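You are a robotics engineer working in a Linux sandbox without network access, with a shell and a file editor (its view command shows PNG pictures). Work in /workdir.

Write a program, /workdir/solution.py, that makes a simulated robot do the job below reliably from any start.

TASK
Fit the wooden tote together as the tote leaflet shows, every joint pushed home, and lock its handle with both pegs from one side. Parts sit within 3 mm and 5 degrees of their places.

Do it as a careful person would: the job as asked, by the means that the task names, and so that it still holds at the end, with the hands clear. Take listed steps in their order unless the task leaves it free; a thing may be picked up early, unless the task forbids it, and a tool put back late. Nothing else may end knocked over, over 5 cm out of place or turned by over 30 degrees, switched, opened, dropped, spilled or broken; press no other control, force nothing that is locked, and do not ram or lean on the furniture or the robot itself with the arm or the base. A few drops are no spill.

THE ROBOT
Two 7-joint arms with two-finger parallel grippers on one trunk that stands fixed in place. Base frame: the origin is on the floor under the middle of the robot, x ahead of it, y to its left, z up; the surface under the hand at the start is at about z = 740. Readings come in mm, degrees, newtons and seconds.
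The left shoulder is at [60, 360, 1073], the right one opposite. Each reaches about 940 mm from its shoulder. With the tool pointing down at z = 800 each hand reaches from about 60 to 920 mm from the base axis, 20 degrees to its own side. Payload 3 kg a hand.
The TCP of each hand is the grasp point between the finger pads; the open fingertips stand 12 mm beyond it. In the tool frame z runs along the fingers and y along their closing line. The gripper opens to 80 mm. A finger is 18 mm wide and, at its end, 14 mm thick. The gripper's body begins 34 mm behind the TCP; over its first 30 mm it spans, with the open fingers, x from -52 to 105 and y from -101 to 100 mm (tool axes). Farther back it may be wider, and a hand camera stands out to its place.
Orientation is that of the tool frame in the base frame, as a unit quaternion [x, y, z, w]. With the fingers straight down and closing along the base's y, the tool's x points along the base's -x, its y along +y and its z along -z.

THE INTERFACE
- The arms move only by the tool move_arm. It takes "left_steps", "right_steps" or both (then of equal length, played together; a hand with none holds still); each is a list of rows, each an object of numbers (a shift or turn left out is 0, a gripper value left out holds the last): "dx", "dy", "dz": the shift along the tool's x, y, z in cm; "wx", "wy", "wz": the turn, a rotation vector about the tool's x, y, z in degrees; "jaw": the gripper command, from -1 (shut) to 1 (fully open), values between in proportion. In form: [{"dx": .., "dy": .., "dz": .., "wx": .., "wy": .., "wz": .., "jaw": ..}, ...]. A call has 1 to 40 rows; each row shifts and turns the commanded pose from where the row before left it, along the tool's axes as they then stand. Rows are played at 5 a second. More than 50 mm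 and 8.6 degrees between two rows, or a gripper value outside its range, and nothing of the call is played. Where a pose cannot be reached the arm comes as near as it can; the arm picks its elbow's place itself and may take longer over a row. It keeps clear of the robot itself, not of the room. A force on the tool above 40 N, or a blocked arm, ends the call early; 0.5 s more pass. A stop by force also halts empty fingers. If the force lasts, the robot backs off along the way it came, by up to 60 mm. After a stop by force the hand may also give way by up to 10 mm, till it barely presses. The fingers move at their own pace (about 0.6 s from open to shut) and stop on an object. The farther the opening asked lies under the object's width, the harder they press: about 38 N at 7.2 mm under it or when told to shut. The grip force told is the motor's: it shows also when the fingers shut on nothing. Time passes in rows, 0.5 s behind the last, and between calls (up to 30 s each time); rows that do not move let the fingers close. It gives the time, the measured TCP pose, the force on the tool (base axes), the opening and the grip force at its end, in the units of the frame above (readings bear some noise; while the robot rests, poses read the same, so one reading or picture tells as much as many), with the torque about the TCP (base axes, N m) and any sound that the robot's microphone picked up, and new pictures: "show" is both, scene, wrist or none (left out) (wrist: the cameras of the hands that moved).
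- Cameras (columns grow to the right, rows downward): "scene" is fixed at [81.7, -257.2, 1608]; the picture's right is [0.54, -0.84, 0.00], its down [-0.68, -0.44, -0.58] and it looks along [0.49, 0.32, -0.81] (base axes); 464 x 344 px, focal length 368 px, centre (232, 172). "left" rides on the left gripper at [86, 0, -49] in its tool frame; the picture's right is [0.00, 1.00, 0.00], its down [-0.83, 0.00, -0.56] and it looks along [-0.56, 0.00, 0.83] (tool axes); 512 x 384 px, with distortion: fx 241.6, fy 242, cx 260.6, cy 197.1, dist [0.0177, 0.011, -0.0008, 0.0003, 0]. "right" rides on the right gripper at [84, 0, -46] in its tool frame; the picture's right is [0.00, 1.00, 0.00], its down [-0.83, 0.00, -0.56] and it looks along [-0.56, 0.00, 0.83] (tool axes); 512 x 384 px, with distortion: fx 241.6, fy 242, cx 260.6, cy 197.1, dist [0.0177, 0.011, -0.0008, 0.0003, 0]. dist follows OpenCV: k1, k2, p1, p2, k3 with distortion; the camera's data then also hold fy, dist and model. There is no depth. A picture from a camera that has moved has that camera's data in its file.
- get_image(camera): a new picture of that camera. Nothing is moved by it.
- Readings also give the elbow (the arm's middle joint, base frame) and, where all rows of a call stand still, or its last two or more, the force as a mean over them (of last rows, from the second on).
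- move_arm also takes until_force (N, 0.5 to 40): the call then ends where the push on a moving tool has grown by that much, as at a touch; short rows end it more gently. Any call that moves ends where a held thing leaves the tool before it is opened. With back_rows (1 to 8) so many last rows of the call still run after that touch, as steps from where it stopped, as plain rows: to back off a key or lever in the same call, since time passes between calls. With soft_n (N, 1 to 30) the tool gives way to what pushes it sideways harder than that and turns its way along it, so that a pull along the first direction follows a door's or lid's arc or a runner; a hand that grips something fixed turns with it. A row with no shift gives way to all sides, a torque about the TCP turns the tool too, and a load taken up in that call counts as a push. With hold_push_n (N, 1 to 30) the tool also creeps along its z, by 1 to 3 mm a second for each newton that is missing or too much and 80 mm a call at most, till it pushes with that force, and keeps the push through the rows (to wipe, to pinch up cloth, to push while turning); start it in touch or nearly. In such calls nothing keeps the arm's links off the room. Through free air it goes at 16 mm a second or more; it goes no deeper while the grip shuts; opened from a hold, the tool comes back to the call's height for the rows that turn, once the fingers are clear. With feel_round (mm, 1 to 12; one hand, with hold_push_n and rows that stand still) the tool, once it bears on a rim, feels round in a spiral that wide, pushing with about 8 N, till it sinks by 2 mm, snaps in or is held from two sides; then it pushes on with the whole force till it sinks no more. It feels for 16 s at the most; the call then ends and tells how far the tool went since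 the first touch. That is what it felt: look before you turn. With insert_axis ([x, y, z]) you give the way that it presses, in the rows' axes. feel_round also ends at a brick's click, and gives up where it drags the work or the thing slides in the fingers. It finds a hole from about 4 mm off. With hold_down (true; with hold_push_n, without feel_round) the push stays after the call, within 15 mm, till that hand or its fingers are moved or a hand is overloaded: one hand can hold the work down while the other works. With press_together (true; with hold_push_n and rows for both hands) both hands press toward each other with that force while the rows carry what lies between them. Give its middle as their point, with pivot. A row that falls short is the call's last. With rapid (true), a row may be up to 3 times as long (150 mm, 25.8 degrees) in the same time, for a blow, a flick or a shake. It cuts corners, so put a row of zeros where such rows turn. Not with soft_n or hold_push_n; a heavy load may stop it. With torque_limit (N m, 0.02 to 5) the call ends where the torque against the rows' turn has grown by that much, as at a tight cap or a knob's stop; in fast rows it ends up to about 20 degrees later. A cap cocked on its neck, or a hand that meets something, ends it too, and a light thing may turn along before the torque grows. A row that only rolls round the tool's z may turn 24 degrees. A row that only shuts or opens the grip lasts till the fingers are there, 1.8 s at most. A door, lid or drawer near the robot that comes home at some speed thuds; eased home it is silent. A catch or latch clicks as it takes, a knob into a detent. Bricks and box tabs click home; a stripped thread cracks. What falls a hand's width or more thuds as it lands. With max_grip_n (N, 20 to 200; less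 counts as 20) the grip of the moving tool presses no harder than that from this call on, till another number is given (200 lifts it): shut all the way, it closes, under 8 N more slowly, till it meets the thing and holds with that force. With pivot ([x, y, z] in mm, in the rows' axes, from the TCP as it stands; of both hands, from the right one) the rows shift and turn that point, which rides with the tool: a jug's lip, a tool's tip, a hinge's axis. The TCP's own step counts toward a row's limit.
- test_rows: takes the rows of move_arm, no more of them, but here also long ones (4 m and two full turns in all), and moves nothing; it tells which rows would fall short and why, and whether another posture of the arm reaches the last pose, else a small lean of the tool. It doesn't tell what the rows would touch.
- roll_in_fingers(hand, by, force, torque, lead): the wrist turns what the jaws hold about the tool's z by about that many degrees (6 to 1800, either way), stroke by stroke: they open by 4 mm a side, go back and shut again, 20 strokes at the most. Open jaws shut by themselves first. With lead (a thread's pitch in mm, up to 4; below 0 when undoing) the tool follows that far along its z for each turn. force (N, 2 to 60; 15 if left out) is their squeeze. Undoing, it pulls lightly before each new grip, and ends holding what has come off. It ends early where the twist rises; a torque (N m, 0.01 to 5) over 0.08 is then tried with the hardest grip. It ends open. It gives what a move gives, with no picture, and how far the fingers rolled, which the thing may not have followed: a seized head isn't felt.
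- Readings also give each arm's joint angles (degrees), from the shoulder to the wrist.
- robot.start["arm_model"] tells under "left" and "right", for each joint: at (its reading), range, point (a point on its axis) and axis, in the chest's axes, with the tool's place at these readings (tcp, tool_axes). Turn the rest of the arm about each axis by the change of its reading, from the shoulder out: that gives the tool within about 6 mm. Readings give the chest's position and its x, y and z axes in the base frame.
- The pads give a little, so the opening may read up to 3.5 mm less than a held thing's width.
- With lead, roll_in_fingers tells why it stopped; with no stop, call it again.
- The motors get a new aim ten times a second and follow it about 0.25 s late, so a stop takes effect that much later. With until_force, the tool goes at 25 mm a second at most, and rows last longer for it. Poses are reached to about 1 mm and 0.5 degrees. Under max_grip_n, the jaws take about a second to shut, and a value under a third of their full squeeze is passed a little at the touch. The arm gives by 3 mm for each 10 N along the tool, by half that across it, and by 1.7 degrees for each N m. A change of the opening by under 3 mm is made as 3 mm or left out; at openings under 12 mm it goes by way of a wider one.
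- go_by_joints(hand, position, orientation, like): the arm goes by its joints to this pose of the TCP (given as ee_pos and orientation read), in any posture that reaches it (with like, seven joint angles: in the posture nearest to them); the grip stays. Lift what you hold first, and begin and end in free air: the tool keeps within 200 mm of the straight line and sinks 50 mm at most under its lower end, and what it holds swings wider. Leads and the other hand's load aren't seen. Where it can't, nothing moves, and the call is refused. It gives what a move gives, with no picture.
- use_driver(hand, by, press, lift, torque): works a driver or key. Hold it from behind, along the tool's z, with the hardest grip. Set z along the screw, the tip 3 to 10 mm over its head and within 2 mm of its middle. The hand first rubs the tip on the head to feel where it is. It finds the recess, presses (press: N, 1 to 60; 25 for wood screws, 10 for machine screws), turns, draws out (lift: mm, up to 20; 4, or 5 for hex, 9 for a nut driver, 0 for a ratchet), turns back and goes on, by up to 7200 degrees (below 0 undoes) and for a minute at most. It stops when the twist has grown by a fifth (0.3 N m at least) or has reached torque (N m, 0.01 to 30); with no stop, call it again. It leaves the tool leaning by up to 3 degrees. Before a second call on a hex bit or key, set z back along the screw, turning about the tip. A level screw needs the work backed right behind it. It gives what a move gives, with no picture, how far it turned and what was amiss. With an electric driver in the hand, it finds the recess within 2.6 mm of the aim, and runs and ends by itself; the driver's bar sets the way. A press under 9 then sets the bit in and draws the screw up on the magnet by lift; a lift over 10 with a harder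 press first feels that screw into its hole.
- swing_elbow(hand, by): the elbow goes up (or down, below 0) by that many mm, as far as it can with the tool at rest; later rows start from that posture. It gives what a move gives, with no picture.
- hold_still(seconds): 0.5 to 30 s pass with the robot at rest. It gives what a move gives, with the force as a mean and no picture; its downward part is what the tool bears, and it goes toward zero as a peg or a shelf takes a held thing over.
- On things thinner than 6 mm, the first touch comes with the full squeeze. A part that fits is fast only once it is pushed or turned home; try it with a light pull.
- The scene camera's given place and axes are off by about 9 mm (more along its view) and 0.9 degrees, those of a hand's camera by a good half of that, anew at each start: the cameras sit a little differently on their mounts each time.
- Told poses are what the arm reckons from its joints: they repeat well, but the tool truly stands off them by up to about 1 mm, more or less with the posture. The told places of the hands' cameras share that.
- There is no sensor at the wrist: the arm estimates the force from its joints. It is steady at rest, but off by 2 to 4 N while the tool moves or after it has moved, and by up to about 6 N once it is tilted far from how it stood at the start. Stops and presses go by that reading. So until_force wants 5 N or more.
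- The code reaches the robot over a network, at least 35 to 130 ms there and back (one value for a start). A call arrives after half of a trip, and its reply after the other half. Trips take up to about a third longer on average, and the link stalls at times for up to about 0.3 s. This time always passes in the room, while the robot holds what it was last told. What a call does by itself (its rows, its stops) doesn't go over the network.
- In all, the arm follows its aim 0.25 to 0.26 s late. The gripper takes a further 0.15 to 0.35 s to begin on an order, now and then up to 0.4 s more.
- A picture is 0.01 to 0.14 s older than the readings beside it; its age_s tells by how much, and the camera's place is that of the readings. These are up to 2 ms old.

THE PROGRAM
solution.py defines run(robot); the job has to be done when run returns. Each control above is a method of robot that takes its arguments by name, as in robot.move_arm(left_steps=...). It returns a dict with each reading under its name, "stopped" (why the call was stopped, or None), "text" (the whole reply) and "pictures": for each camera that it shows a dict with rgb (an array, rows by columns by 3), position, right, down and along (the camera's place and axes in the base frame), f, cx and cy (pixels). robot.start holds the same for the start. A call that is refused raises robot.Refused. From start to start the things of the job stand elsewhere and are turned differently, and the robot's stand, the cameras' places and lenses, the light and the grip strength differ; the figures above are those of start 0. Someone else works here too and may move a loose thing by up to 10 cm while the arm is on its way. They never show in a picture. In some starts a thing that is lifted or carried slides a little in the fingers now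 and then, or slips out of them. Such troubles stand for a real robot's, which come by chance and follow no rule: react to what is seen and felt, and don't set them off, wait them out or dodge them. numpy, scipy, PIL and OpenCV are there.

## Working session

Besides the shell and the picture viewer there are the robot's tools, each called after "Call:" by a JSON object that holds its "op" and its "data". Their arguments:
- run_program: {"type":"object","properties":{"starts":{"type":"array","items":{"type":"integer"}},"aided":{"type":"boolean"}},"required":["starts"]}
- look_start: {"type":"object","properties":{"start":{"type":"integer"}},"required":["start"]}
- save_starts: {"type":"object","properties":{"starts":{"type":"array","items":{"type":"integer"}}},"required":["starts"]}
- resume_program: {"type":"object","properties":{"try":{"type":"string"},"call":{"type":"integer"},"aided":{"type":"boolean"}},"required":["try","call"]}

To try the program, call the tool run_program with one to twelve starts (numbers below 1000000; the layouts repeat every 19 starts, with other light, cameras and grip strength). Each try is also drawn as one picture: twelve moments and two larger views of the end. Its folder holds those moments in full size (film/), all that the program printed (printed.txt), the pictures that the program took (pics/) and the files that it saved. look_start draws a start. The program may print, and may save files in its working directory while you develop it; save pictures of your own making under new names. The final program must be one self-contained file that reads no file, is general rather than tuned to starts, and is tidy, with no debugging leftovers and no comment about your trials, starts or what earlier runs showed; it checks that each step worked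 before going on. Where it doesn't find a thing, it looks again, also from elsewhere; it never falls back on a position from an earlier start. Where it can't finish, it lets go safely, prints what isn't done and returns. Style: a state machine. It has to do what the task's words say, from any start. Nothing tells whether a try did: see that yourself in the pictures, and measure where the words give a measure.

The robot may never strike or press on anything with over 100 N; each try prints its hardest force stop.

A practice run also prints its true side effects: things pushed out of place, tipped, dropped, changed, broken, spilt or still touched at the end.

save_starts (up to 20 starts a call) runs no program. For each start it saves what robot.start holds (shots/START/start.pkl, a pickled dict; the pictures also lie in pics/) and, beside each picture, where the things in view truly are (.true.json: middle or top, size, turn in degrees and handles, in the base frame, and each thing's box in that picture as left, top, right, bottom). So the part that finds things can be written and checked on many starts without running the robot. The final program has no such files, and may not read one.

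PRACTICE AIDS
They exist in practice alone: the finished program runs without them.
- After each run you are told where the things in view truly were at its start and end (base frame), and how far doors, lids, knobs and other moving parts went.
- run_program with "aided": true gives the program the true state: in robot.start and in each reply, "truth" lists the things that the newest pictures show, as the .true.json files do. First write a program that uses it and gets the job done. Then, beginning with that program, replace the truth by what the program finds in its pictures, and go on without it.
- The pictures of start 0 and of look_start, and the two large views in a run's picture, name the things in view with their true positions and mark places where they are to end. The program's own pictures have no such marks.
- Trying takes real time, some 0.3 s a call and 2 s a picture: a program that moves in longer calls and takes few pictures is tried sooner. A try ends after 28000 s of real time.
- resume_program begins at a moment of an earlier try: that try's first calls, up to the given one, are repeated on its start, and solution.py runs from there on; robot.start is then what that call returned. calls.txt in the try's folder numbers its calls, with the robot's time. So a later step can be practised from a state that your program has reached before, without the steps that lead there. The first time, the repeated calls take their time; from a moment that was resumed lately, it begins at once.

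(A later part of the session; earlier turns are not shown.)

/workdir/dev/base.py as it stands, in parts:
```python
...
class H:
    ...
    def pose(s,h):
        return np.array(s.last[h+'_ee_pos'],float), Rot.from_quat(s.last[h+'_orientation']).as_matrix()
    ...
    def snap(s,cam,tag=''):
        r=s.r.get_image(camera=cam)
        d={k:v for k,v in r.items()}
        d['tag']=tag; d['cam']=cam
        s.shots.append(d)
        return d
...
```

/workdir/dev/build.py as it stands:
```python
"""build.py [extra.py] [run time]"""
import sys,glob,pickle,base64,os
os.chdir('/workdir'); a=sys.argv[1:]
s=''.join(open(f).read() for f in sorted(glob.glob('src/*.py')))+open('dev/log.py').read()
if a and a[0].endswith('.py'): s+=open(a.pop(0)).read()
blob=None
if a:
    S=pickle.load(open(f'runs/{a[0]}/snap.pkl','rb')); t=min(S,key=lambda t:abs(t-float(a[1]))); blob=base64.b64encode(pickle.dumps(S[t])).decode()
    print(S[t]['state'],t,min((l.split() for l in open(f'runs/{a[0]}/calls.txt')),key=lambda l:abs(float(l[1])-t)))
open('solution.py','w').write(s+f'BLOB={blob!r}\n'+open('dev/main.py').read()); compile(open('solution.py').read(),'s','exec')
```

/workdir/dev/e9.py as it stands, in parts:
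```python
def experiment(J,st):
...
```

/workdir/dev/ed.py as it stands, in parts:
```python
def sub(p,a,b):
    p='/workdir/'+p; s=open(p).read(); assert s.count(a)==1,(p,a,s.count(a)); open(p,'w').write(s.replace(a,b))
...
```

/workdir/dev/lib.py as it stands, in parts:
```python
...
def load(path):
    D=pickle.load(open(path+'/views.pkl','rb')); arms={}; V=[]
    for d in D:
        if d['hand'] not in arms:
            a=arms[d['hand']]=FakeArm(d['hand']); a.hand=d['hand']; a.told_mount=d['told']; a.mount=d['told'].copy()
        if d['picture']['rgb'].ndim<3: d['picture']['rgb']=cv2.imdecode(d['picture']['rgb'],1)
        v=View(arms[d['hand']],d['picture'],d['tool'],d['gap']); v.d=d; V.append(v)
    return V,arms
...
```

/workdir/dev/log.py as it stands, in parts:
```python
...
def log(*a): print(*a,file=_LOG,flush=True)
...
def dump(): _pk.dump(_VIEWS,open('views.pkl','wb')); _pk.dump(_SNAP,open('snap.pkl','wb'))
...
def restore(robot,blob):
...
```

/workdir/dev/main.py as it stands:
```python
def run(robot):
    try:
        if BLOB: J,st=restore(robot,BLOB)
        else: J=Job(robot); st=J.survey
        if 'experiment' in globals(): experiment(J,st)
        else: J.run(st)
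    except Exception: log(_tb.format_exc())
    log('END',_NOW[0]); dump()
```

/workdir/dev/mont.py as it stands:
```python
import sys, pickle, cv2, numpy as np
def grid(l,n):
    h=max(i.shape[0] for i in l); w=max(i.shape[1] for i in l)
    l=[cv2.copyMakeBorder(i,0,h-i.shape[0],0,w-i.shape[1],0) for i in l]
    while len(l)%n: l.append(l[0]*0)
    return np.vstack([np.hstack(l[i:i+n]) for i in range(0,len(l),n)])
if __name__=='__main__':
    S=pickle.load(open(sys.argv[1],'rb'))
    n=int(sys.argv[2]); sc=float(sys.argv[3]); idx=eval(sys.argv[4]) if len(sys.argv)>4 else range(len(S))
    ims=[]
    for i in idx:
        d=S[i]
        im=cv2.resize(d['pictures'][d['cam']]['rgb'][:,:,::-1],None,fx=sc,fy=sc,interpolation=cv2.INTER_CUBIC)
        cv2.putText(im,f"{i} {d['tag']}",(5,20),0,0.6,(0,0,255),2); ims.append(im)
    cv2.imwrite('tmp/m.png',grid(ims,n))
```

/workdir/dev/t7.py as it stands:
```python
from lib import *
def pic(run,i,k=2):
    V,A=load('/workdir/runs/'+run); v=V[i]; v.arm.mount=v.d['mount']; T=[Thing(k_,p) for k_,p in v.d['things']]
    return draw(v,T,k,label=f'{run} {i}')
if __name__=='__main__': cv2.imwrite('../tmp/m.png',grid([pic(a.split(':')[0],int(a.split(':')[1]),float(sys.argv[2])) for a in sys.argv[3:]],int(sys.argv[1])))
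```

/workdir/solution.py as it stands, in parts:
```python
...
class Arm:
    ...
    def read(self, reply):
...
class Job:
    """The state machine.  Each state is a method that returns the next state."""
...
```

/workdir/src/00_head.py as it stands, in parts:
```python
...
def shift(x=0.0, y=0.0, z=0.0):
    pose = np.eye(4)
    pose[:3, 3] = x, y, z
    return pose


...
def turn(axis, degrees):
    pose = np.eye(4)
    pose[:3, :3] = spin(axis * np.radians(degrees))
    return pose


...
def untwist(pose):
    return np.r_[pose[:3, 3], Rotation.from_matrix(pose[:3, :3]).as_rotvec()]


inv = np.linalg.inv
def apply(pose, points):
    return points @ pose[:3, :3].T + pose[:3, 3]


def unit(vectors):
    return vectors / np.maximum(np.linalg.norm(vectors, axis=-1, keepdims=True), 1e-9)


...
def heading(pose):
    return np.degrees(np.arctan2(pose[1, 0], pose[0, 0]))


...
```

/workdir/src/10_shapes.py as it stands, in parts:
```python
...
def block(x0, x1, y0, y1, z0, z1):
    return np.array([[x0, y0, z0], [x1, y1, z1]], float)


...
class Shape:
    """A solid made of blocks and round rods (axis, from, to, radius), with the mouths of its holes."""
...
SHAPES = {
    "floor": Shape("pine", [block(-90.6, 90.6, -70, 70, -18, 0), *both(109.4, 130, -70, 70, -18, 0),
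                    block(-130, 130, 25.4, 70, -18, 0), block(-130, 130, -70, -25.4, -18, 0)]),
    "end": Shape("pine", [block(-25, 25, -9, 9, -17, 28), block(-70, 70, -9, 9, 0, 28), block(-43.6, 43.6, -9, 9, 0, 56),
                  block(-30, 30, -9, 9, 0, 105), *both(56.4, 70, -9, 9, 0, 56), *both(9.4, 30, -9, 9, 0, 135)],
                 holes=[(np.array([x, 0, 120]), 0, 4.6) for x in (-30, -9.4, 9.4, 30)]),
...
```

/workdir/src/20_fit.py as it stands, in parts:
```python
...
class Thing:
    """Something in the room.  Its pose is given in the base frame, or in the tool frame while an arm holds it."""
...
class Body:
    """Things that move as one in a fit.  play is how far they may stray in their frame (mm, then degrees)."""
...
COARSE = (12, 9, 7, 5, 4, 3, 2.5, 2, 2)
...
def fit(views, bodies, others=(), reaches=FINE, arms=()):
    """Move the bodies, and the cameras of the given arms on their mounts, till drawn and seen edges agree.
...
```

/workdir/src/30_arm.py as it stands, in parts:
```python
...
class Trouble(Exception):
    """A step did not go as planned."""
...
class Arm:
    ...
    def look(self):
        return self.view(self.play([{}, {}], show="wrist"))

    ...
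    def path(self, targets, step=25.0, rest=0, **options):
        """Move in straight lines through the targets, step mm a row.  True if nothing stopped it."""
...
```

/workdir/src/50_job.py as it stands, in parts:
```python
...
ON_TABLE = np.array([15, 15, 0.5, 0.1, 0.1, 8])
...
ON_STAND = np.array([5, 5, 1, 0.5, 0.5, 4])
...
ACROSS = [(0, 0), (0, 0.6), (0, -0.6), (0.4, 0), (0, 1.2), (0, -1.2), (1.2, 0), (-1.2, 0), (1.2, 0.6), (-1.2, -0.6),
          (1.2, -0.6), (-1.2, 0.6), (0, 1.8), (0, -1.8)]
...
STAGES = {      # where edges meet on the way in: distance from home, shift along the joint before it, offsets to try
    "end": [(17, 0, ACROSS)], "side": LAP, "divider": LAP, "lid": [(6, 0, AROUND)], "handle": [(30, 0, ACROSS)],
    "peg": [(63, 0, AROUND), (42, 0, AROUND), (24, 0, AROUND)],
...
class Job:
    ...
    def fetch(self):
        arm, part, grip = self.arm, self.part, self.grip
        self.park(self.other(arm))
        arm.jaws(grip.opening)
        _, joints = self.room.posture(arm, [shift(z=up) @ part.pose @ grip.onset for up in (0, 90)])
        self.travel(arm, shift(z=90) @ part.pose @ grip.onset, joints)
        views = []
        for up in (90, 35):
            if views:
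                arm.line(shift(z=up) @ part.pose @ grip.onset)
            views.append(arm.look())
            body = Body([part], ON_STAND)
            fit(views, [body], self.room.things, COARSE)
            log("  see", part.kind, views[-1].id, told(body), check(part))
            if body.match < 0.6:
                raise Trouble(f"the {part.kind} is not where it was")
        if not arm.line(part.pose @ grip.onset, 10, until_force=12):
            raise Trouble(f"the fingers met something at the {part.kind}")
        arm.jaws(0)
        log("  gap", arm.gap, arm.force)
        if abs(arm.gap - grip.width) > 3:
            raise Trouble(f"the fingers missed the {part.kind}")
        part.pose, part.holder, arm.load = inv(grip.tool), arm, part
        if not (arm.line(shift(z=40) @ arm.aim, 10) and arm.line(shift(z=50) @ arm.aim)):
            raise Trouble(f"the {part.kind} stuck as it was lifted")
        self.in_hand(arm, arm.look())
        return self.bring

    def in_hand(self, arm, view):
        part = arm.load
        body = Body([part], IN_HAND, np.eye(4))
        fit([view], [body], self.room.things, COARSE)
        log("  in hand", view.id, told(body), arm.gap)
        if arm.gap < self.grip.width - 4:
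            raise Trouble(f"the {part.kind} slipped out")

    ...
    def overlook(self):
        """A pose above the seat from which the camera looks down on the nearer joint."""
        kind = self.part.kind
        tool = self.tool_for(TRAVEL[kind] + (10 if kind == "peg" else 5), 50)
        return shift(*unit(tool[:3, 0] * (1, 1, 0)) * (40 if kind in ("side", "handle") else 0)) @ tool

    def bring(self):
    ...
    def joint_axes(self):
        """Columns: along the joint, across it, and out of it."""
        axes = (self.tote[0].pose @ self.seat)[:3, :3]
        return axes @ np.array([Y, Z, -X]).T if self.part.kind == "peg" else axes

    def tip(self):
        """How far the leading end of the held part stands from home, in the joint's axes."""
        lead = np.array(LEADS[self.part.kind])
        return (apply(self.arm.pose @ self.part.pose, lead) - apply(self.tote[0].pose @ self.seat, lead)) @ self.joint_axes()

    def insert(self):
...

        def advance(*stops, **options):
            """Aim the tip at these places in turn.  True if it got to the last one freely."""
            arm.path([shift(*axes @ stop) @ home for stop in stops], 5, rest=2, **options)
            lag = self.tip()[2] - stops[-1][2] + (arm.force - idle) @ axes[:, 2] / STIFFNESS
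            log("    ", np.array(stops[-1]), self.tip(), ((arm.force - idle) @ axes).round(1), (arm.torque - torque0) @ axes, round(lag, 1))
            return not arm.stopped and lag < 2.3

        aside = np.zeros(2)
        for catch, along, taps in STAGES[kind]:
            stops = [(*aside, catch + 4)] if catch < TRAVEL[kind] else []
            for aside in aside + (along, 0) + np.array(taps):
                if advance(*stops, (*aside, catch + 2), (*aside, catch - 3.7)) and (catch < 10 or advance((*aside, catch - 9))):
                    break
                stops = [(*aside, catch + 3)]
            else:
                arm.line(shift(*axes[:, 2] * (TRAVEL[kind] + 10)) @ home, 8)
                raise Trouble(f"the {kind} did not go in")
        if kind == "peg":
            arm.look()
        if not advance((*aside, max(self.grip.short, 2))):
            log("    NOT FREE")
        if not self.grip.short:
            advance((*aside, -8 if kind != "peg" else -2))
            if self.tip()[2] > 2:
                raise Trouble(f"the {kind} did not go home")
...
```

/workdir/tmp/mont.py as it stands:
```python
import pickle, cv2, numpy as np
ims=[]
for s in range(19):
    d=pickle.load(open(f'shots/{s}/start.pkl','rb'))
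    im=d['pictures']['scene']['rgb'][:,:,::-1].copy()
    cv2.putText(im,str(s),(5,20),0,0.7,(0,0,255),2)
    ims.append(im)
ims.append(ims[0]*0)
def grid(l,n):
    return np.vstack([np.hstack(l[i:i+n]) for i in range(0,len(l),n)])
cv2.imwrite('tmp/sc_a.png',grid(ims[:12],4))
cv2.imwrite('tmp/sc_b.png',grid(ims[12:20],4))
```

View /workdir/tmp/m.png

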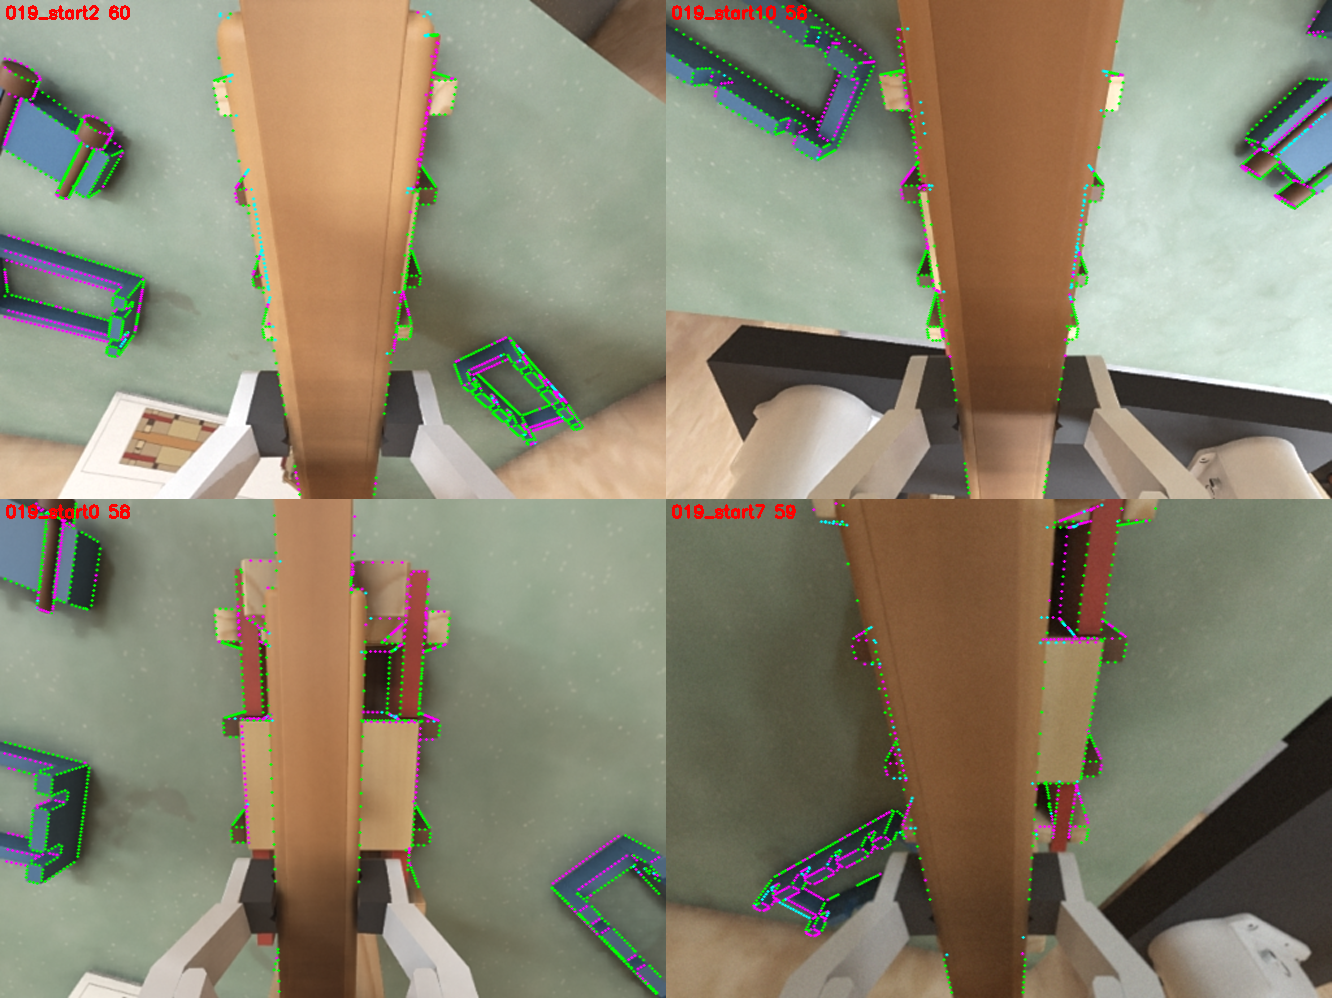

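```bash
cd /workdir; cat > dev/taps.py <<'E'
import sys,re,glob
for d in sorted(glob.glob(f'/workdir/runs/{sys.argv[1]}*')):
    out=[]; 
    for l in open(d+'/log.txt'):
        if l.startswith('choose '): out.append([l.split()[1][:3],0,0,''])
        elif re.match(r'     \[',l) and out:
            if float(l.split()[-1])>=2.3 and not re.match(r' +\[[^\]]*-[82]\. *\]',l): out[-1][1]+=1
        elif l.startswith('Trouble') and out: out[-1][3]+='!'
        elif 'STOP' in l and out: out[-1][3]+='s'
        elif l.startswith('END'): end=l.split()[1]
    print(d.split('/')[-1],' '.join(f'{k}:{n}{t}' for k,n,_,t in out),end)
E
python dev/taps.py 019; python dev/taps.py 018;  awk '/choose end/{f++} f==1' runs/019_start6/log.txt | cut -c1-130 | head -64
```

```text
019_start0 end:0 end:2 sid:0 sid:9 div:0 div:0 lid:0 han:15!! 485.4
019_start10 end:2 end:2 sid:6 sid:10 div:0 div:0 lid:0 han:0! 435.1
019_start11 end:2 end:0 sid:0 sid:1 div:0s! 245.3
019_start2 end:0 end:14! sid:2 sid:0 div:0 div:0 lid:0 han:0! 451.1
019_start4 end:0 end:0 sid:11 sid:6 div:0 div:0 lid:0 han:0! 444.8
019_start6 end:24ssssssssssssssss!! end:0 sid:0 sid:0 div:4 div:0 lid:0 han:0s! 495.7
019_start7 end:1 end:6 sid:0 sid:5 div:0 div:0 lid:0 han:22!s! 506.5
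019_start9 end:0 end:0s! 95.0
018_start1  170.7
choose end left 0.0 ((0, 0, 113), -90, 0, 0, 0)
== fetch t=30.1 real=36
  see end 8 m 0.89/318 [ 0.4 -0.3 -1.1  0.2 -0.1  0.1] true-est [-0.2  0.8 -0.5]
  see end 9 m 0.89/630 [-0.1  0.  -0.1  0.1 -0.  -0.1] true-est [-0.1  0.9 -0.4]
  gap 59.8 [-0.5 -0.3  0.5]
  in hand 10 m 0.37/276 [ 0.2  0.2 -0.4  0.4 -0.  -0.8] 59.7
== bring t=57.0 real=54
== align t=62.9 real=59
  in hand 11 m 0.35/273 [-0.2 -0.4 -1.8 -0.5  0.1  0.4] 59.7
  tote m 0.81/128 [ 1.1 -0.  -0.   0.  -0.1 -0. ] true-est [ 0.3  0.5 -0.9]
  in hand 12 m 0.31/272 [-0.2 -0.1 -1.3 -0.1  0.9  0.5] 59.7
  tote m 0.89/189 [-0.2  0.   0.   0.1 -0.1  0. ] true-est [ 0.4  0.4 -0.9]
  askew [ 2.53 -1.23 12.98  0.44 -0.56 -0.7 ]
    STOP left stopped in row 2 (left hand): the force on the tool passed its limit at 40 N (the readings are from after the stop);
  in hand 13 m 0.33/260 [ 0.8 -0.2 -2.1 -0.3  0.1 -0.2] 59.7
  tote m 0.89/266 [ 0.   0.  -0.   0.1 -0.   0. ] true-est [ 0.3  0.4 -0.9]
  askew [ 2.16 -1.89 14.28  0.58  0.24 -0.84]
== insert t=71.5 real=71
    STOP left stopped in row 3 (left hand): the force on the tool passed its limit at 40 N (the readings are from after the stop);
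    from [ 2.97 -5.44 39.18]
    STOP left stopped in row 4 (left hand): the force on the tool passed its limit at 45 N (the readings are from after the stop);
     [ 0.   0.  13.3] [ 2.33 -7.02 35.79] [ -3.1  -0.7 -32.7] [-0.27 -0.3  -0.28] 6.9
    STOP left stopped in row 7 (left hand): the force on the tool passed its limit at 40 N (the readings are from after the stop);
     [ 0.   0.6 13.3] [ 2.89 -9.24 34.4 ] [ -1.5   1.3 -25.2] [-0.34 -0.16 -0.05] 9.1
    STOP left stopped in row 7 (left hand): the force on the tool passed its limit at 43 N (the readings are from after the stop);
     [ 0.  -0.6 13.3] [ 3.75 -9.54 33.13] [ -2.    2.  -25.9] [-0.14 -0.14 -0.14] 7.5
    STOP left stopped in row 7 (left hand): the force on the tool passed its limit at 43 N (the readings are from after the stop);
     [ 0.4  0.  13.3] [ 3.44 -9.46 27.91] [ -2.4   0.4 -31.5] [-0.38  0.15 -0.22] -0.4
    STOP left stopped in row 9 (left hand): the force on the tool passed its limit at 44 N (the readings are from after the stop);
     [ 0.   1.2 13.3] [ 5.12 -9.41 27.86] [ -3.7  -0.6 -26. ] [-0.19 -0.    0.01] 2.2
    STOP left stopped in row 7 (left hand): the force on the tool passed its limit at 43 N (the readings are from after the stop);
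     [ 0.  -1.2 13.3] [ 5.68 -9.44 27.65] [ -2.7  -0.1 -25.5] [-0.29  0.07  0.01] 2.2
    STOP left stopped in row 7 (left hand): the force on the tool passed its limit at 45 N (the readings are from after the stop);
     [ 1.2  0.  13.3] [ 6.33 -9.9  27.73] [ -2.4   0.8 -25.8] [-0.32 -0.04 -0.13] 2.2
    STOP left stopped in row 7 (left hand): the force on the tool passed its limit at 45 N (the readings are from after the stop);
     [-1.2  0.  13.3] [  7.72 -10.59  27.67] [ -2.2   1.1 -26.5] [-0.48 -0.35 -0.12] 1.8
    STOP left stopped in row 7 (left hand): the force on the tool passed its limit at 46 N (the readings are from after the stop);
     [ 1.2  0.6 13.3] [  8.03 -10.77  27.79] [ -1.8   0.  -25.7] [-0.27 -0.04 -0.26] 2.3
    STOP left stopped in row 7 (left hand): the force on the tool passed its limit at 45 N (the readings are from after the stop);
     [-1.2 -0.6 13.3] [  8.4  -10.87  27.89] [ -0.9   1.1 -24.5] [-0.53 -0.04 -0.15] 2.9
    STOP left stopped in row 7 (left hand): the force on the tool passed its limit at 45 N (the readings are from after the stop);
     [ 1.2 -0.6 13.3] [  9.57 -11.38  28.01] [ -0.    2.4 -23.6] [-0.69  0.01 -0.25] 3.5
    STOP left stopped in row 7 (left hand): the force on the tool passed its limit at 45 N (the readings are from after the stop);
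     [-1.2  0.6 13.3] [  9.51 -12.23  27.89] [ -1.2   1.5 -25.4] [-0.52 -0.   -0.1 ] 2.5
    STOP left stopped in row 7 (left hand): the force on the tool passed its limit at 45 N (the readings are from after the stop);
     [ 0.   1.8 13.3] [  9.33 -10.18  27.84] [ -2.1   0.7 -26.8] [-0.41 -0.14 -0.17] 1.8
    STOP left stopped in row 7 (left hand): the force on the tool passed its limit at 46 N (the readings are from after the stop);
     [ 0.  -1.8 13.3] [ 9.16 -8.72 27.56] [ -1.6   0.6 -24.9] [-0.51 -0.07 -0.21] 2.4
Trouble: the end did not go in
== align t=103.0 real=119
  in hand 14 m 0.37/272 [-1.1  0.1  2.4 -0.8 -0.8 -0.8] 59.8
  tote m 0.93/126 [ 0.1 -0.1 -0.2  0.   0.  -0. ] true-est [-0.6  0.5 -0.7]
  in hand 15 m 0.50/273 [-1.4  0.1  2.2 -0.8 -0.6 -0.8] 59.8
  tote m 0.95/193 [ 0.   0.   0.2  0.   0.  -0. ] true-est [-0.6  0.5 -0.9]
  askew [ 0.66  0.29 -2.94  1.12  0.59  0.74]
  in hand 16 m 0.53/273 [ 1.  -0.1  0.5  0.2 -1.6 -0. ] 59.8
  tote m 0.96/270 [ 0.  -0.1  0.  -0.   0.   0. ] true-est [-0.6  0.5 -0.9]
  askew [-1.38 -0.16 -0.66 -0.52  1.74 -0.2 ]
== insert t=113.1 real=134
    from [ 0.21 -0.36 22.25]
     [ 0.   0.  13.3] [ 1.02 -1.1  22.05] [-1.4  2.2 14.2] [-0.    0.01 -0.01] 15.5
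     [ 0.   0.6 13.3] [ 1.48 -1.22 22.06] [-1.   2.2 14.1] [ 0.02 -0.03 -0.12] 15.5
     [ 0.  -0.6 13.3] [ 1.86 -1.97 22.16] [-0.9  3.1 12.9] [ 0.23 -0.26 -0.08] 15.0
     [ 0.4  0.  13.3] [ 1.76 -1.89 22.16] [-1.2  1.6 12.7] [ 0.17 -0.16 -0.13] 14.9
```

```bash
cd /workdir/dev; python t7.py 3 0.85 019_start6:9 019_start6:10 019_start6:11 019_start6:13 019_start6:16 019_start6:17; cd ..; grep -h "in hand" runs/019_start6/log.txt | cut -c1-80 | awk '{printf "%s | ", $0} NR%2==0{print ""}'; for s in 9 11; do echo; grep -h "in hand" runs/019_start$s/log.txt | cut -c1-80| awk '{printf "%s | ", $0} NR%2==0{print ""}'; done
```

```text
  in hand 10 m 0.37/276 [ 0.2  0.2 -0.4  0.4 -0.  -0.8] 59.7 |   in hand 11 m 0.35/273 [-0.2 -0.4 -1.8 -0.5  0.1  0.4] 59.7 | 
  in hand 12 m 0.31/272 [-0.2 -0.1 -1.3 -0.1  0.9  0.5] 59.7 |   in hand 13 m 0.33/260 [ 0.8 -0.2 -2.1 -0.3  0.1 -0.2] 59.7 | 
  in hand 14 m 0.37/272 [-1.1  0.1  2.4 -0.8 -0.8 -0.8] 59.8 |   in hand 15 m 0.50/273 [-1.4  0.1  2.2 -0.8 -0.6 -0.8] 59.8 | 
  in hand 16 m 0.53/273 [ 1.  -0.1  0.5  0.2 -1.6 -0. ] 59.8 |   in hand 17 m 0.91/295 [ 0.5  0.2  4.9  1.6 -3.1  1.9] 59.8 | 
  in hand 18 m 0.93/294 [-0.  0.  0.  0.  0. -0.] 59.8 |   in hand 19 m 0.93/294 [ 0. -0. -0.  0. -0. -0.] 59.8 | 
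  in hand 23 m 0.92/276 [ 0.2 -0.3 -0.3 -0.3  0.  -0.4] 59.8 |   in hand 24 m 0.93/276 [ 0.  -0.  -0.   0.  -0.1  0. ] 59.8 | 
  in hand 25 m 0.90/276 [-0.1 -0.   0.  -0.   0.1 -0. ] 59.8 |   in hand 29 m 0.93/40 [-1.3 -0.4  0.2 -0.  -0.3  0.1] 11.8 | 
  in hand 30 m 0.93/40 [-0.3 -0.   0.2 -0.1  0.  -0. ] 11.8 |   in hand 31 m 0.93/40 [-0.  -0.  -0.1  0.  -0.1  0. ] 11.8 | 
  in hand 32 m 0.93/40 [-0.  0.  0. -0.  0. -0.] 11.8 |   in hand 36 m 0.92/38 [-1.1 -0.5 -0.7 -0.1 -0.4  0.1] 11.8 | 
  in hand 37 m 0.92/38 [-0.2  0.   0.2 -0.   0.  -0. ] 11.8 |   in hand 38 m 0.89/38 [ 0.1  0.  -0.1 -0.  -0.   0. ] 11.8 | 
  in hand 42 m 1.00/53 [-0.4 -0.2  0.1 -0.1  0.5 -0.1] 11.5 |   in hand 43 m 1.00/53 [-1.  -0.   0.1 -0.3  1.1 -0.1] 11.5 | 
  in hand 44 m 0.96/56 [-0.4  0.   0.1 -0.6  0.4 -0.5] 11.5 |   in hand 45 m 0.97/97 [ 0.   0.1 -0.  -0.6 -0.  -0.6] 11.5 | 
  in hand 49 m 1.00/53 [-1.1 -0.2 -0.9 -0.2  0.5 -0.1] 11.5 |   in hand 50 m 0.98/52 [-0.4 -0.1  0.  -0.   0.4 -0.1] 11.5 | 
  in hand 51 m 0.98/53 [-0.1  0.   0.1 -0.1  0.1 -0.1] 11.5 |   in hand 52 m 0.96/55 [ 0.1  0.   0.  -0.3 -0.1 -0.3] 11.5 | 
  in hand 56 m 0.86/164 [-0.6 -0.6 -0.6  0.1 -0.3 -0. ] 20.8 |   in hand 57 m 0.77/163 [-0.2 -0.1  0.5  1.3  0.2 -0.2] 20.8 | 
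  in hand 58 m 0.83/163 [ 0.1  0.1 -0.3  0.5 -0.1  0. ] 20.8 |   in hand 59 m 0.85/165 [ 0.   0.  -0.1  0.1  0.1  0. ] 20.8 | 
  in hand 63 m 0.95/38 [ 0.2 -0.5  1.  -0.   0.2  0.1] 25.9 | 
  in hand 10 m 0.90/292 [ 0.1  0.3 -0.5  0.1  0.4  0.2] 59.8 |   in hand 11 m 0.91/292 [ 0.2 -0.1 -0.1 -0.1 -0.2 -0.1] 59.8 | 
  in hand 12 m 0.87/292 [-0.  -0.   0.  -0.   0.1 -0. ] 59.8 |   in hand 13 m 0.87/292 [ 0.  0. -0.  0.  0.  0.] 59.8 | 

  in hand 10 m 0.90/281 [-0.1 -0.1 -0.3 -0.3 -0.3  0. ] 59.8 |   in hand 11 m 0.92/281 [ 0.1  0.   0.  -0.  -0.1  0. ] 59.8 | 
  in hand 12 m 0.92/281 [-0. -0.  0. -0.  0.  0.] 59.8 |   in hand 16 m 0.91/291 [-1.6 -0.1  0.   0.1 -0.3  0. ] 59.8 | 
  in hand 17 m 0.88/291 [ 0.1  0.  -0.1  0.  -0.1  0. ] 59.8 |   in hand 18 m 0.92/291 [-0.1 -0.   0.1 -0.   0.1 -0. ] 59.8 | 
  in hand 22 m 0.93/44 [-0.9  0.1 -0.5 -0.  -0.2 -0. ] 11.7 |   in hand 23 m 0.93/44 [-0.  -0.  -0.  -0.  -0.1  0. ] 11.7 | 
  in hand 24 m 0.91/44 [-0.  -0.  -0.1 -0.  -0.1 -0. ] 11.7 |   in hand 28 m 0.93/46 [ 0.1  0.2 -0.2 -0.   0.  -0.1] 11.7 | 
  in hand 29 m 0.93/46 [-0.2 -0.   0.  -0.  -0.1  0.1] 11.7 |   in hand 30 m 0.93/46 [ 0.1 -0.   0.   0.1  0.  -0. ] 11.7 | 
  in hand 31 m 0.93/46 [-0.1  0.   0.  -0.   0.  -0. ] 11.7 | 
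```

View /workdir/tmp/m.png

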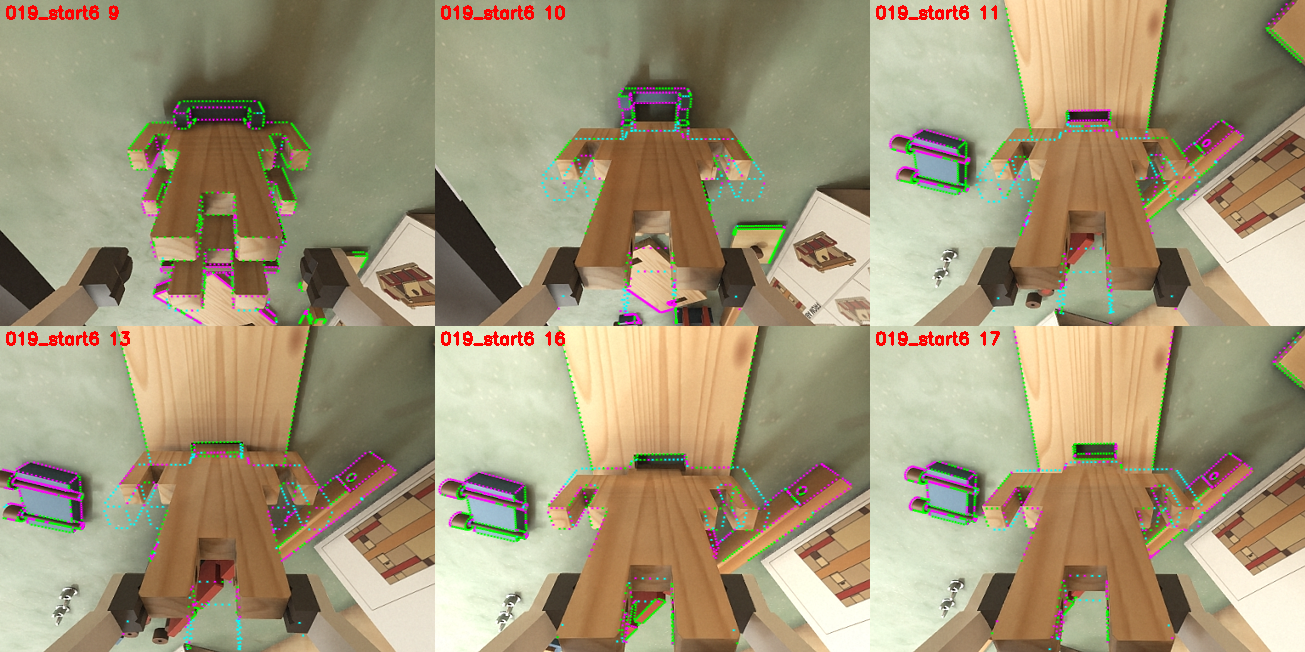

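```bash
cd /workdir; cat dev/ed.py; cat > tmp/p.py <<'E'
import sys; sys.path.insert(0,'dev')
from ed import *
f='src/50_job.py'
sub(f,'''        return shift(*unit(tool[:3, 0] * (1, 1, 0)) * (40 if kind in ("side", "handle") else 0)) @ tool
''','''        aside = 65 * self.near_side() * self.joint_axes()[:, 1] if kind == "handle" else 0
        return shift(*unit(tool[:3, 0] * (1, 1, 0)) * (40 if kind in ("side", "handle") else 0) + aside) @ tool

    def near_side(self):
        """1 if the arm's shoulder lies on the positive side across the joint, else -1."""
        return np.sign(apply(inv(self.tote[0].pose @ self.seat), self.arm.chain.points[0])[1])
''')
sub(f,'''        aside = np.zeros(2)
        for catch''','''        aside = np.zeros(2)
        if kind == "handle":
            side, seat = self.near_side(), self.tote[0].pose @ self.seat
            corner = shift(0, 9 * side, -15)
            rolled = lambda across, depth, angle: seat @ shift(0, side * across, 30 - depth) @ corner @ turn(X, -side * angle) @ inv(corner) @ inv(seat) @ home
            for way in ([(-4, -4, 0), (-4, -4, 20), (-4, 4, 20)], [(0.5, 4, 20)], [(2.5, 3, 10), (3.5, 3, 5), (4, 6, 0), (4, 9, 0)], [(0, 9, 0)]):
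                arm.path([rolled(*stop) for stop in way], 4, rest=2)
                log("    roll", way[-1], self.tip(), ((arm.force - idle) @ axes).round(1))
            self.in_hand(arm, arm.look())
        for catch''')
sub(f,'"handle": [(30, 0, ACROSS)]','"handle": []')
E
python tmp/p.py; for s in 0 2 4 7 10; do grep "== bring" runs/019_start$s/log.txt | tail -1; done; python dev/build.py 019_start2 444.1
```

```text
def sub(p,a,b):
    p='/workdir/'+p; s=open(p).read(); assert s.count(a)==1,(p,a,s.count(a)); open(p,'w').write(s.replace(a,b))
def between(p,a,b,new):
    p='/workdir/'+p; s=open(p).read(); i=s.index(a); j=s.index(b,i) if b else len(s); open(p,'w').write(s[:i]+new+s[j:])
== bring t=423.6 real=440
== bring t=444.1 real=479
== bring t=440.0 real=471
== bring t=405.0 real=433
== bring t=428.9 real=480
bring 444.1 ['296', '444.1', 's', 'move_arm']
```

```bash
cd /workdir; cat > dev/build.py <<'E'
"""build.py [extra.py] [run:time ...]"""
import sys,glob,pickle,base64,os
os.chdir('/workdir'); a=sys.argv[1:]
s=''.join(open(f).read() for f in sorted(glob.glob('src/*.py')))+open('dev/log.py').read()
if a and a[0].endswith('.py'): s+=open(a.pop(0)).read()
blobs={}
for x in a:
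    run,t=x.split(':')
    S=pickle.load(open(f'runs/{run}/snap.pkl','rb')); t=min(S,key=lambda u:abs(u-float(t))); blobs[t]=base64.b64encode(pickle.dumps(S[t])).decode()
    print(run,S[t]['state'],t,'call',min((l.split() for l in open(f'runs/{run}/calls.txt')),key=lambda l:abs(float(l[1])-t))[0])
open('solution.py','w').write(s+f'BLOBS={blobs!r}\n'+open('dev/main.py').read()); compile(open('solution.py').read(),'s','exec')
E
cat > dev/main.py <<'E'
def run(robot):
    try:
        if robot.start['time_s']>1: J,st=restore(robot,BLOBS[min(BLOBS,key=lambda t:abs(t-robot.start['time_s']))])
        else: J=Job(robot); st=J.survey
        if 'experiment' in globals(): experiment(J,st)
        else: J.run(st)
    except Exception: log(_tb.format_exc())
    log('END',_NOW[0]); dump()
E
python dev/build.py 019_start2:444.1 019_start0:423.6 019_start4:440 019_start7:405 019_start10:428.9
```

```text
019_start2 bring 444.1 call 296
019_start0 bring 423.6 call 283
019_start4 bring 440.0 call 297
019_start7 bring 405.0 call 287
019_start10 bring 428.9 call 289
```

Call:
{"op": "resume_program", "data": {"try": "runs/019_start2", "call": 296, "aided": true}}

```text
start 2: the program ran to its end; ended at 491 s after 30 calls; force stops 0; side effects: none; picture: runs/020_start2/film.png
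truly, at the start (base frame, mm): tote floor middle [440.0, 216.0, 749.0], turned 27.0 degrees; tote end middle [607.0, 651.0, 819.0], turned -21.0 degrees; tote side middle [644.0, -5.0, 788.0], turned -88.0 degrees; tote divider middle [570.0, 554.0, 788.0], turned -21.0 degrees; locking peg middle [496.0, 10.0, 760.0], turned 74.0 degrees; tote end middle [589.0, 603.0, 819.0], turned -21.0 degrees; tote side middle [696.0, -4.0, 788.0], turned -88.0 degrees; tote divider middle [552.0, 508.0, 788.0], turned -21.0 degrees; locking peg middle [482.0, -37.0, 760.0], turned 74.0 degrees; tote lid middle [736.0, 364.0, 756.0], turned -28.0 degrees; tote handle middle [761.0, 24.0, 755.0], turned -93.0 degrees; wing nut middle [559.0, -280.0, 752.0], turned 110.0 degrees; round spacer middle [632.0, -285.0, 750.0], turned 90.0 degrees; round spacer middle [702.0, -285.0, 750.0], turned 90.0 degrees; peg rest middle [492.0, -15.0, 750.0], turned -106.0 degrees; wing nut middle [559.0, -355.0, 752.0], turned 110.0 degrees
truly, at the end (base frame, mm): tote floor middle [440.0, 216.0, 749.0], turned 27.0 degrees; tote end middle [351.0, 170.0, 817.0], turned 117.0 degrees; tote side middle [463.0, 172.0, 786.0], turned 27.0 degrees; tote divider middle [406.0, 199.0, 786.0], turned -63.0 degrees; locking peg middle [496.0, 10.0, 760.0], turned 74.0 degrees; tote end middle [529.0, 262.0, 817.0], turned 117.0 degrees; tote side middle [417.0, 261.0, 786.0], turned -153.0 degrees; tote divider middle [473.0, 234.0, 786.0], turned -63.0 degrees; locking peg middle [482.0, -37.0, 760.0], turned 74.0 degrees; tote lid middle [440.0, 216.0, 825.0], turned 27.0 degrees; tote handle middle [440.0, 216.0, 878.0], turned 27.0 degrees; peg rest middle [492.0, -15.0, 750.0], turned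 -106.0 degrees; short board stand middle [670.0, -4.0, 758.0], turned 2.0 degrees; wing nut middle [559.0, -280.0, 752.0], turned 110.0 degrees; round spacer middle [632.0, -285.0, 750.0], turned 90.0 degrees; wing nut middle [559.0, -355.0, 752.0], turned 110.0 degrees
```

```bash
cd /workdir; cut -c1-170 runs/020_start2/log.txt
```

```text
== bring t=444.1 real=404
== align t=450.2 real=411
  in hand 0 m 0.91/57 [ 0.1 -0.   0.2 -0.   0.3  0.1] 25.9
  tote m 0.85/409 [-0.   0.  -0.1  0.1 -0.  -0.1] true-est [ 0.3 -0.   0.1]
  in hand 1 m 0.89/57 [-0.2 -0.1 -0.1  0.  -0.1  0.1] 25.9
  tote m 0.87/522 [ 0.   0.1 -0.2  0.1  0.   0. ] true-est [0.3 0.1 0.3]
  askew [ 0.58  0.32  0.55 -0.26  0.14 -0.17]
  in hand 2 m 0.88/56 [ 0.1  0.  -0.1  0.  -0.1 -0. ] 25.9
  tote m 0.87/623 [ 0.  -0.   0.1 -0.   0.  -0. ] true-est [0.3 0.1 0.2]
  askew [-0.17 -0.15  0.15 -0.06 -0.29 -0.17]
== insert t=460.1 real=421
    from [-0.93  0.26 32.35]
    roll (-4, 4, 20) [-0.35  4.05 29.4 ] [0.5 0.3 1.3]
    roll (0.5, 4, 20) [-0.05 -0.38 30.06] [0.3 2.  1.2]
    roll (4, 9, 0) [-0.69 -2.44 22.05] [-0.8  3.1  2.4]
    roll (0, 9, 0) [ 0.01  0.43 21.05] [-1.  -2.4  0.6]
  in hand 3 m 0.91/57 [ 0.1  0.1  0.1  0.  -0.   0. ] 25.9
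     [0. 0. 2.] [-0.31  0.39  2.57] [ 0.  -1.7  1.8] [0.23 0.1  0.1 ] 1.4
     [ 0.  0. -8.] [-1.12  0.68  0.17] [ 3.2 -7.1 20.7] [ 0.21 -0.07  0.03] 18.0
     [0. 0. 0.] [-0.18  0.43  0.27] [ 0.1 -1.4  1.3] [0.26 0.02 0.02] 0.9
== release t=476.6 real=442
  seated 4 m 0.94/128 [ 1.3  0.3  4.1 -0.1 -1.4  0.1] m 0.90/708 [ 0.3 -0.3  0.5 -0.2 -0.   0.1] true-est [ 1.4  0.9 -3.8]
== choose t=481.1 real=444
choose peg left 3.1 ((-13, 0, 0), 180, 0, 0, 0)
== fetch t=481.1 real=445
  see peg 5 m 0.60/130 [ 0.7 -0.   0.2 -0.  -0.1  0.5] true-est [-0.1  0.3 -0.6]
Trouble: the peg is not where it was
END 491.1
```

```bash
cd /workdir/dev; cat > /tmp/a.py <<'E'
import sys; sys.path.insert(0,'/workdir/dev')
from lib import *
from t7 import pic
V,A=load('/workdir/runs/020_start2')
a=cv2.resize(V[4].rgb[:,:,::-1],None,fx=2,fy=2,interpolation=cv2.INTER_CUBIC)[:500,250:780]
b=cv2.resize(V[0].rgb[:,:,::-1],None,fx=2,fy=2,interpolation=cv2.INTER_CUBIC)[:500,250:780]
c=cv2.resize(V[5].rgb[:,:,::-1],None,fx=4,fy=4,interpolation=cv2.INTER_CUBIC)[300:800,780:1310]
d=pic('020_start2',5,4)[300:800,780:1310]
cv2.imwrite('/workdir/tmp/m.png',grid([a,b,c,d],2))
E
python /tmp/a.py
```

```text
(no output)
```

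View /workdir/tmp/m.png

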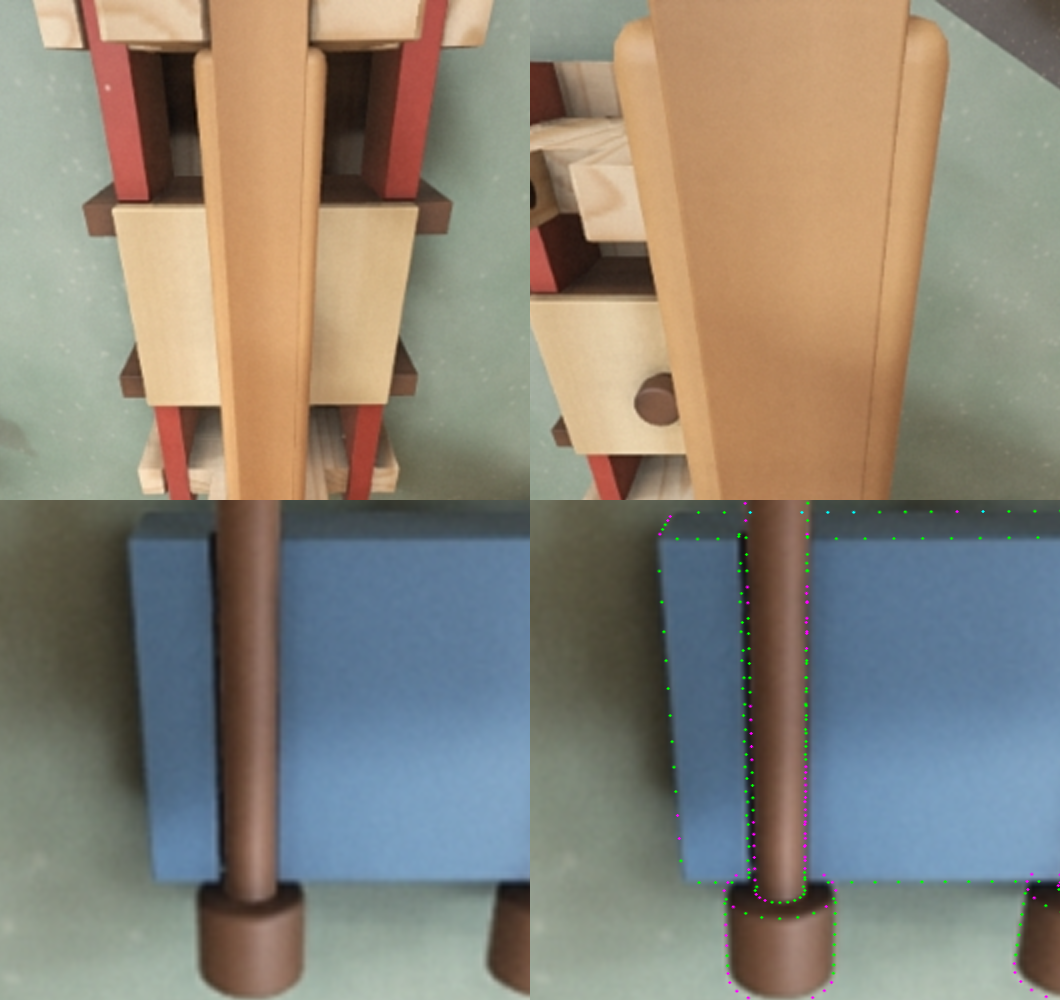

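```bash
cd /workdir/dev; cat > /tmp/a.py <<'E'
import sys; sys.path.insert(0,'/workdir/dev')
from lib import *
runs={'019_start0':(54,55,56),'019_start2':(57,58,59),'019_start4':(57,58,59),'019_start7':(55,56,57),'019_start10':(55,56,57),'019_start6':(61,62,63)}
D={r:load('/workdir/runs/'+r)[0] for r in runs}
def trial(shape,drop=None):
    SHAPES['handle']=shape; rows=[]
    for r,ids in runs.items():
        V=D[r]; row=[]
        for n,i in enumerate(ids):
            v=V[i]; v.arm.mount=v.d['mount']; T=[Thing(k,p) for k,p in v.d['things']]; h=[t for t in T if t.kind=='handle'][0]
            if n<2:
                h.pose=shift(*h.pose[:2,3],755)@turn(Z,heading(h.pose)); b=Body([h],ON_STAND*[1,1,4,1,4,1]); 
            else:
                z0=h.pose[2,3]; 
                # height error of the pick estimate carries over
                prev=[p for k,p in V[i-1].d['things'] if k=='handle'][0]
                b=Body([h],np.array([4,1,4,1,4,1]))
            fit([v],[b],T,COARSE); s=untwist(inv(b.first)@b.frame)*[1,1,1,57,57,57]
            row+=[b.match,s[2],s[4]] if n<2 else [b.match,h.pose[2,3]-845,s[4]]
        rows.append(row)
    rows=np.array(rows); return rows
holes=[(np.array([x, y, 0]), 1, 4.6) for x in (-100, 100) for y in (-9, 9)]
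for name,bl in [('old',[block(-90, 90, -12.2, 12.2, -15, 15)])]+[((w,h),[block(-89.5,89.5,-w,w,-h,h)]) for w in (12.7,13) for h in (10,11.5,13)]:
    R=trial(Shape('orange',bl+[block(-130, 130, -9, 9, -15, 15)],holes=holes)); print(name,R.mean(0),R.std(0))
E
python /tmp/a.py
```

```text
old [ 0.89  2.49 -0.66  0.88  1.59 -0.37  0.92  0.49  0.52] [0.1  1.66 1.   0.09 1.7  0.48 0.1  1.13 0.69]
(12.7, 10) [ 0.78  2.37 -0.25  0.68  3.72 -0.04  0.64  2.89  0.76] [0.1  1.35 0.75 0.09 0.97 1.2  0.18 1.72 1.82]
(12.7, 11.5) [ 0.79  1.25 -0.48  0.77  2.24 -0.32  0.61  1.98  0.64] [0.07 1.53 0.46 0.08 0.88 0.65 0.18 1.65 1.11]
(12.7, 13) [ 0.78  0.02 -0.65  0.79  0.67 -0.4   0.71  1.42  1.24] [0.06 1.7  0.32 0.11 0.9  0.38 0.14 1.7  1.54]
(13, 10) [ 0.81  0.87 -0.29  0.74  2.11 -0.26  0.65  1.91  0.97] [0.08 1.38 0.47 0.11 1.05 0.64 0.2  0.98 0.99]
(13, 11.5) [ 0.81 -0.26 -0.4   0.79  0.94 -0.3   0.72  0.82  0.32] [0.06 1.47 0.41 0.08 0.9  0.37 0.19 1.68 0.79]
(13, 13) [ 0.8  -1.24 -0.52  0.79 -0.52 -0.36  0.68  0.7   1.4 ] [0.06 1.58 0.69 0.08 0.78 0.3  0.19 1.78 1.75]
```

```bash
cd /workdir; cat > tmp/p.py <<'E'
import sys; sys.path.insert(0,'dev')
from ed import *
f='src/50_job.py'
sub(f,'''            if body.match < 0.6:
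                raise Trouble(f"the {part.kind} is not''','''            if body.match < 0.45:
                raise Trouble(f"the {part.kind} is not''')
sub(f,'body = Body([part], ON_STAND)','body = Body([part], ON_TABLE if part.kind in ("lid", "handle") else ON_STAND)')
E
python tmp/p.py; python dev/build.py 019_start2:444.1 019_start0:423.6 019_start4:440 019_start7:405 019_start10:428.9
```

```text
019_start2 bring 444.1 call 296
019_start0 bring 423.6 call 283
019_start4 bring 440.0 call 297
019_start7 bring 405.0 call 287
019_start10 bring 428.9 call 289
```

Call:
{"op": "resume_program", "data": {"try": "runs/019_start2", "call": 296, "aided": true}}

```text
start 2: the program ran to its end; ended at 475 s after 22 calls; force stops 2, the hardest at 44 N; side effects: tote handle is still touched; picture: runs/021_start2/film.png
truly, at the start (base frame, mm): tote floor middle [440.0, 216.0, 749.0], turned 27.0 degrees; tote end middle [607.0, 651.0, 819.0], turned -21.0 degrees; tote side middle [644.0, -5.0, 788.0], turned -88.0 degrees; tote divider middle [570.0, 554.0, 788.0], turned -21.0 degrees; locking peg middle [496.0, 10.0, 760.0], turned 74.0 degrees; tote end middle [589.0, 603.0, 819.0], turned -21.0 degrees; tote side middle [696.0, -4.0, 788.0], turned -88.0 degrees; tote divider middle [552.0, 508.0, 788.0], turned -21.0 degrees; locking peg middle [482.0, -37.0, 760.0], turned 74.0 degrees; tote lid middle [736.0, 364.0, 756.0], turned -28.0 degrees; tote handle middle [761.0, 24.0, 755.0], turned -93.0 degrees; wing nut middle [559.0, -280.0, 752.0], turned 110.0 degrees; round spacer middle [632.0, -285.0, 750.0], turned 90.0 degrees; round spacer middle [702.0, -285.0, 750.0], turned 90.0 degrees; peg rest middle [492.0, -15.0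, 750.0], turned -106.0 degrees; wing nut middle [559.0, -355.0, 752.0], turned 110.0 degrees
truly, at the end (base frame, mm): tote floor middle [439.0, 217.0, 749.0], turned 28.0 degrees; tote end middle [351.0, 170.0, 817.0], turned 118.0 degrees; tote side middle [463.0, 173.0, 786.0], turned 28.0 degrees; tote divider middle [406.0, 200.0, 786.0], turned -62.0 degrees; locking peg middle [496.0, 10.0, 760.0], turned 74.0 degrees; tote end middle [528.0, 264.0, 817.0], turned 118.0 degrees; tote side middle [416.0, 262.0, 786.0], turned -152.0 degrees; tote divider middle [473.0, 236.0, 786.0], turned -62.0 degrees; locking peg middle [482.0, -37.0, 760.0], turned 74.0 degrees; tote lid middle [439.0, 217.0, 825.0], turned 28.0 degrees; tote handle middle [442.0, 217.0, 898.0], turned 27.0 degrees; peg rest middle [492.0, -15.0, 750.0], turned -106.0 degrees; short board stand middle [670.0, -4.0, 758.0], turned 2.0 degrees; long board stand middle [580.0, 580.0, 758.0], turned -111.0 degrees
```

```bash
cd /workdir; awk '/choose peg/{f=1} f' runs/021_start2/log.txt | cut -c1-170 | head -70
```

```text
(no output)
```

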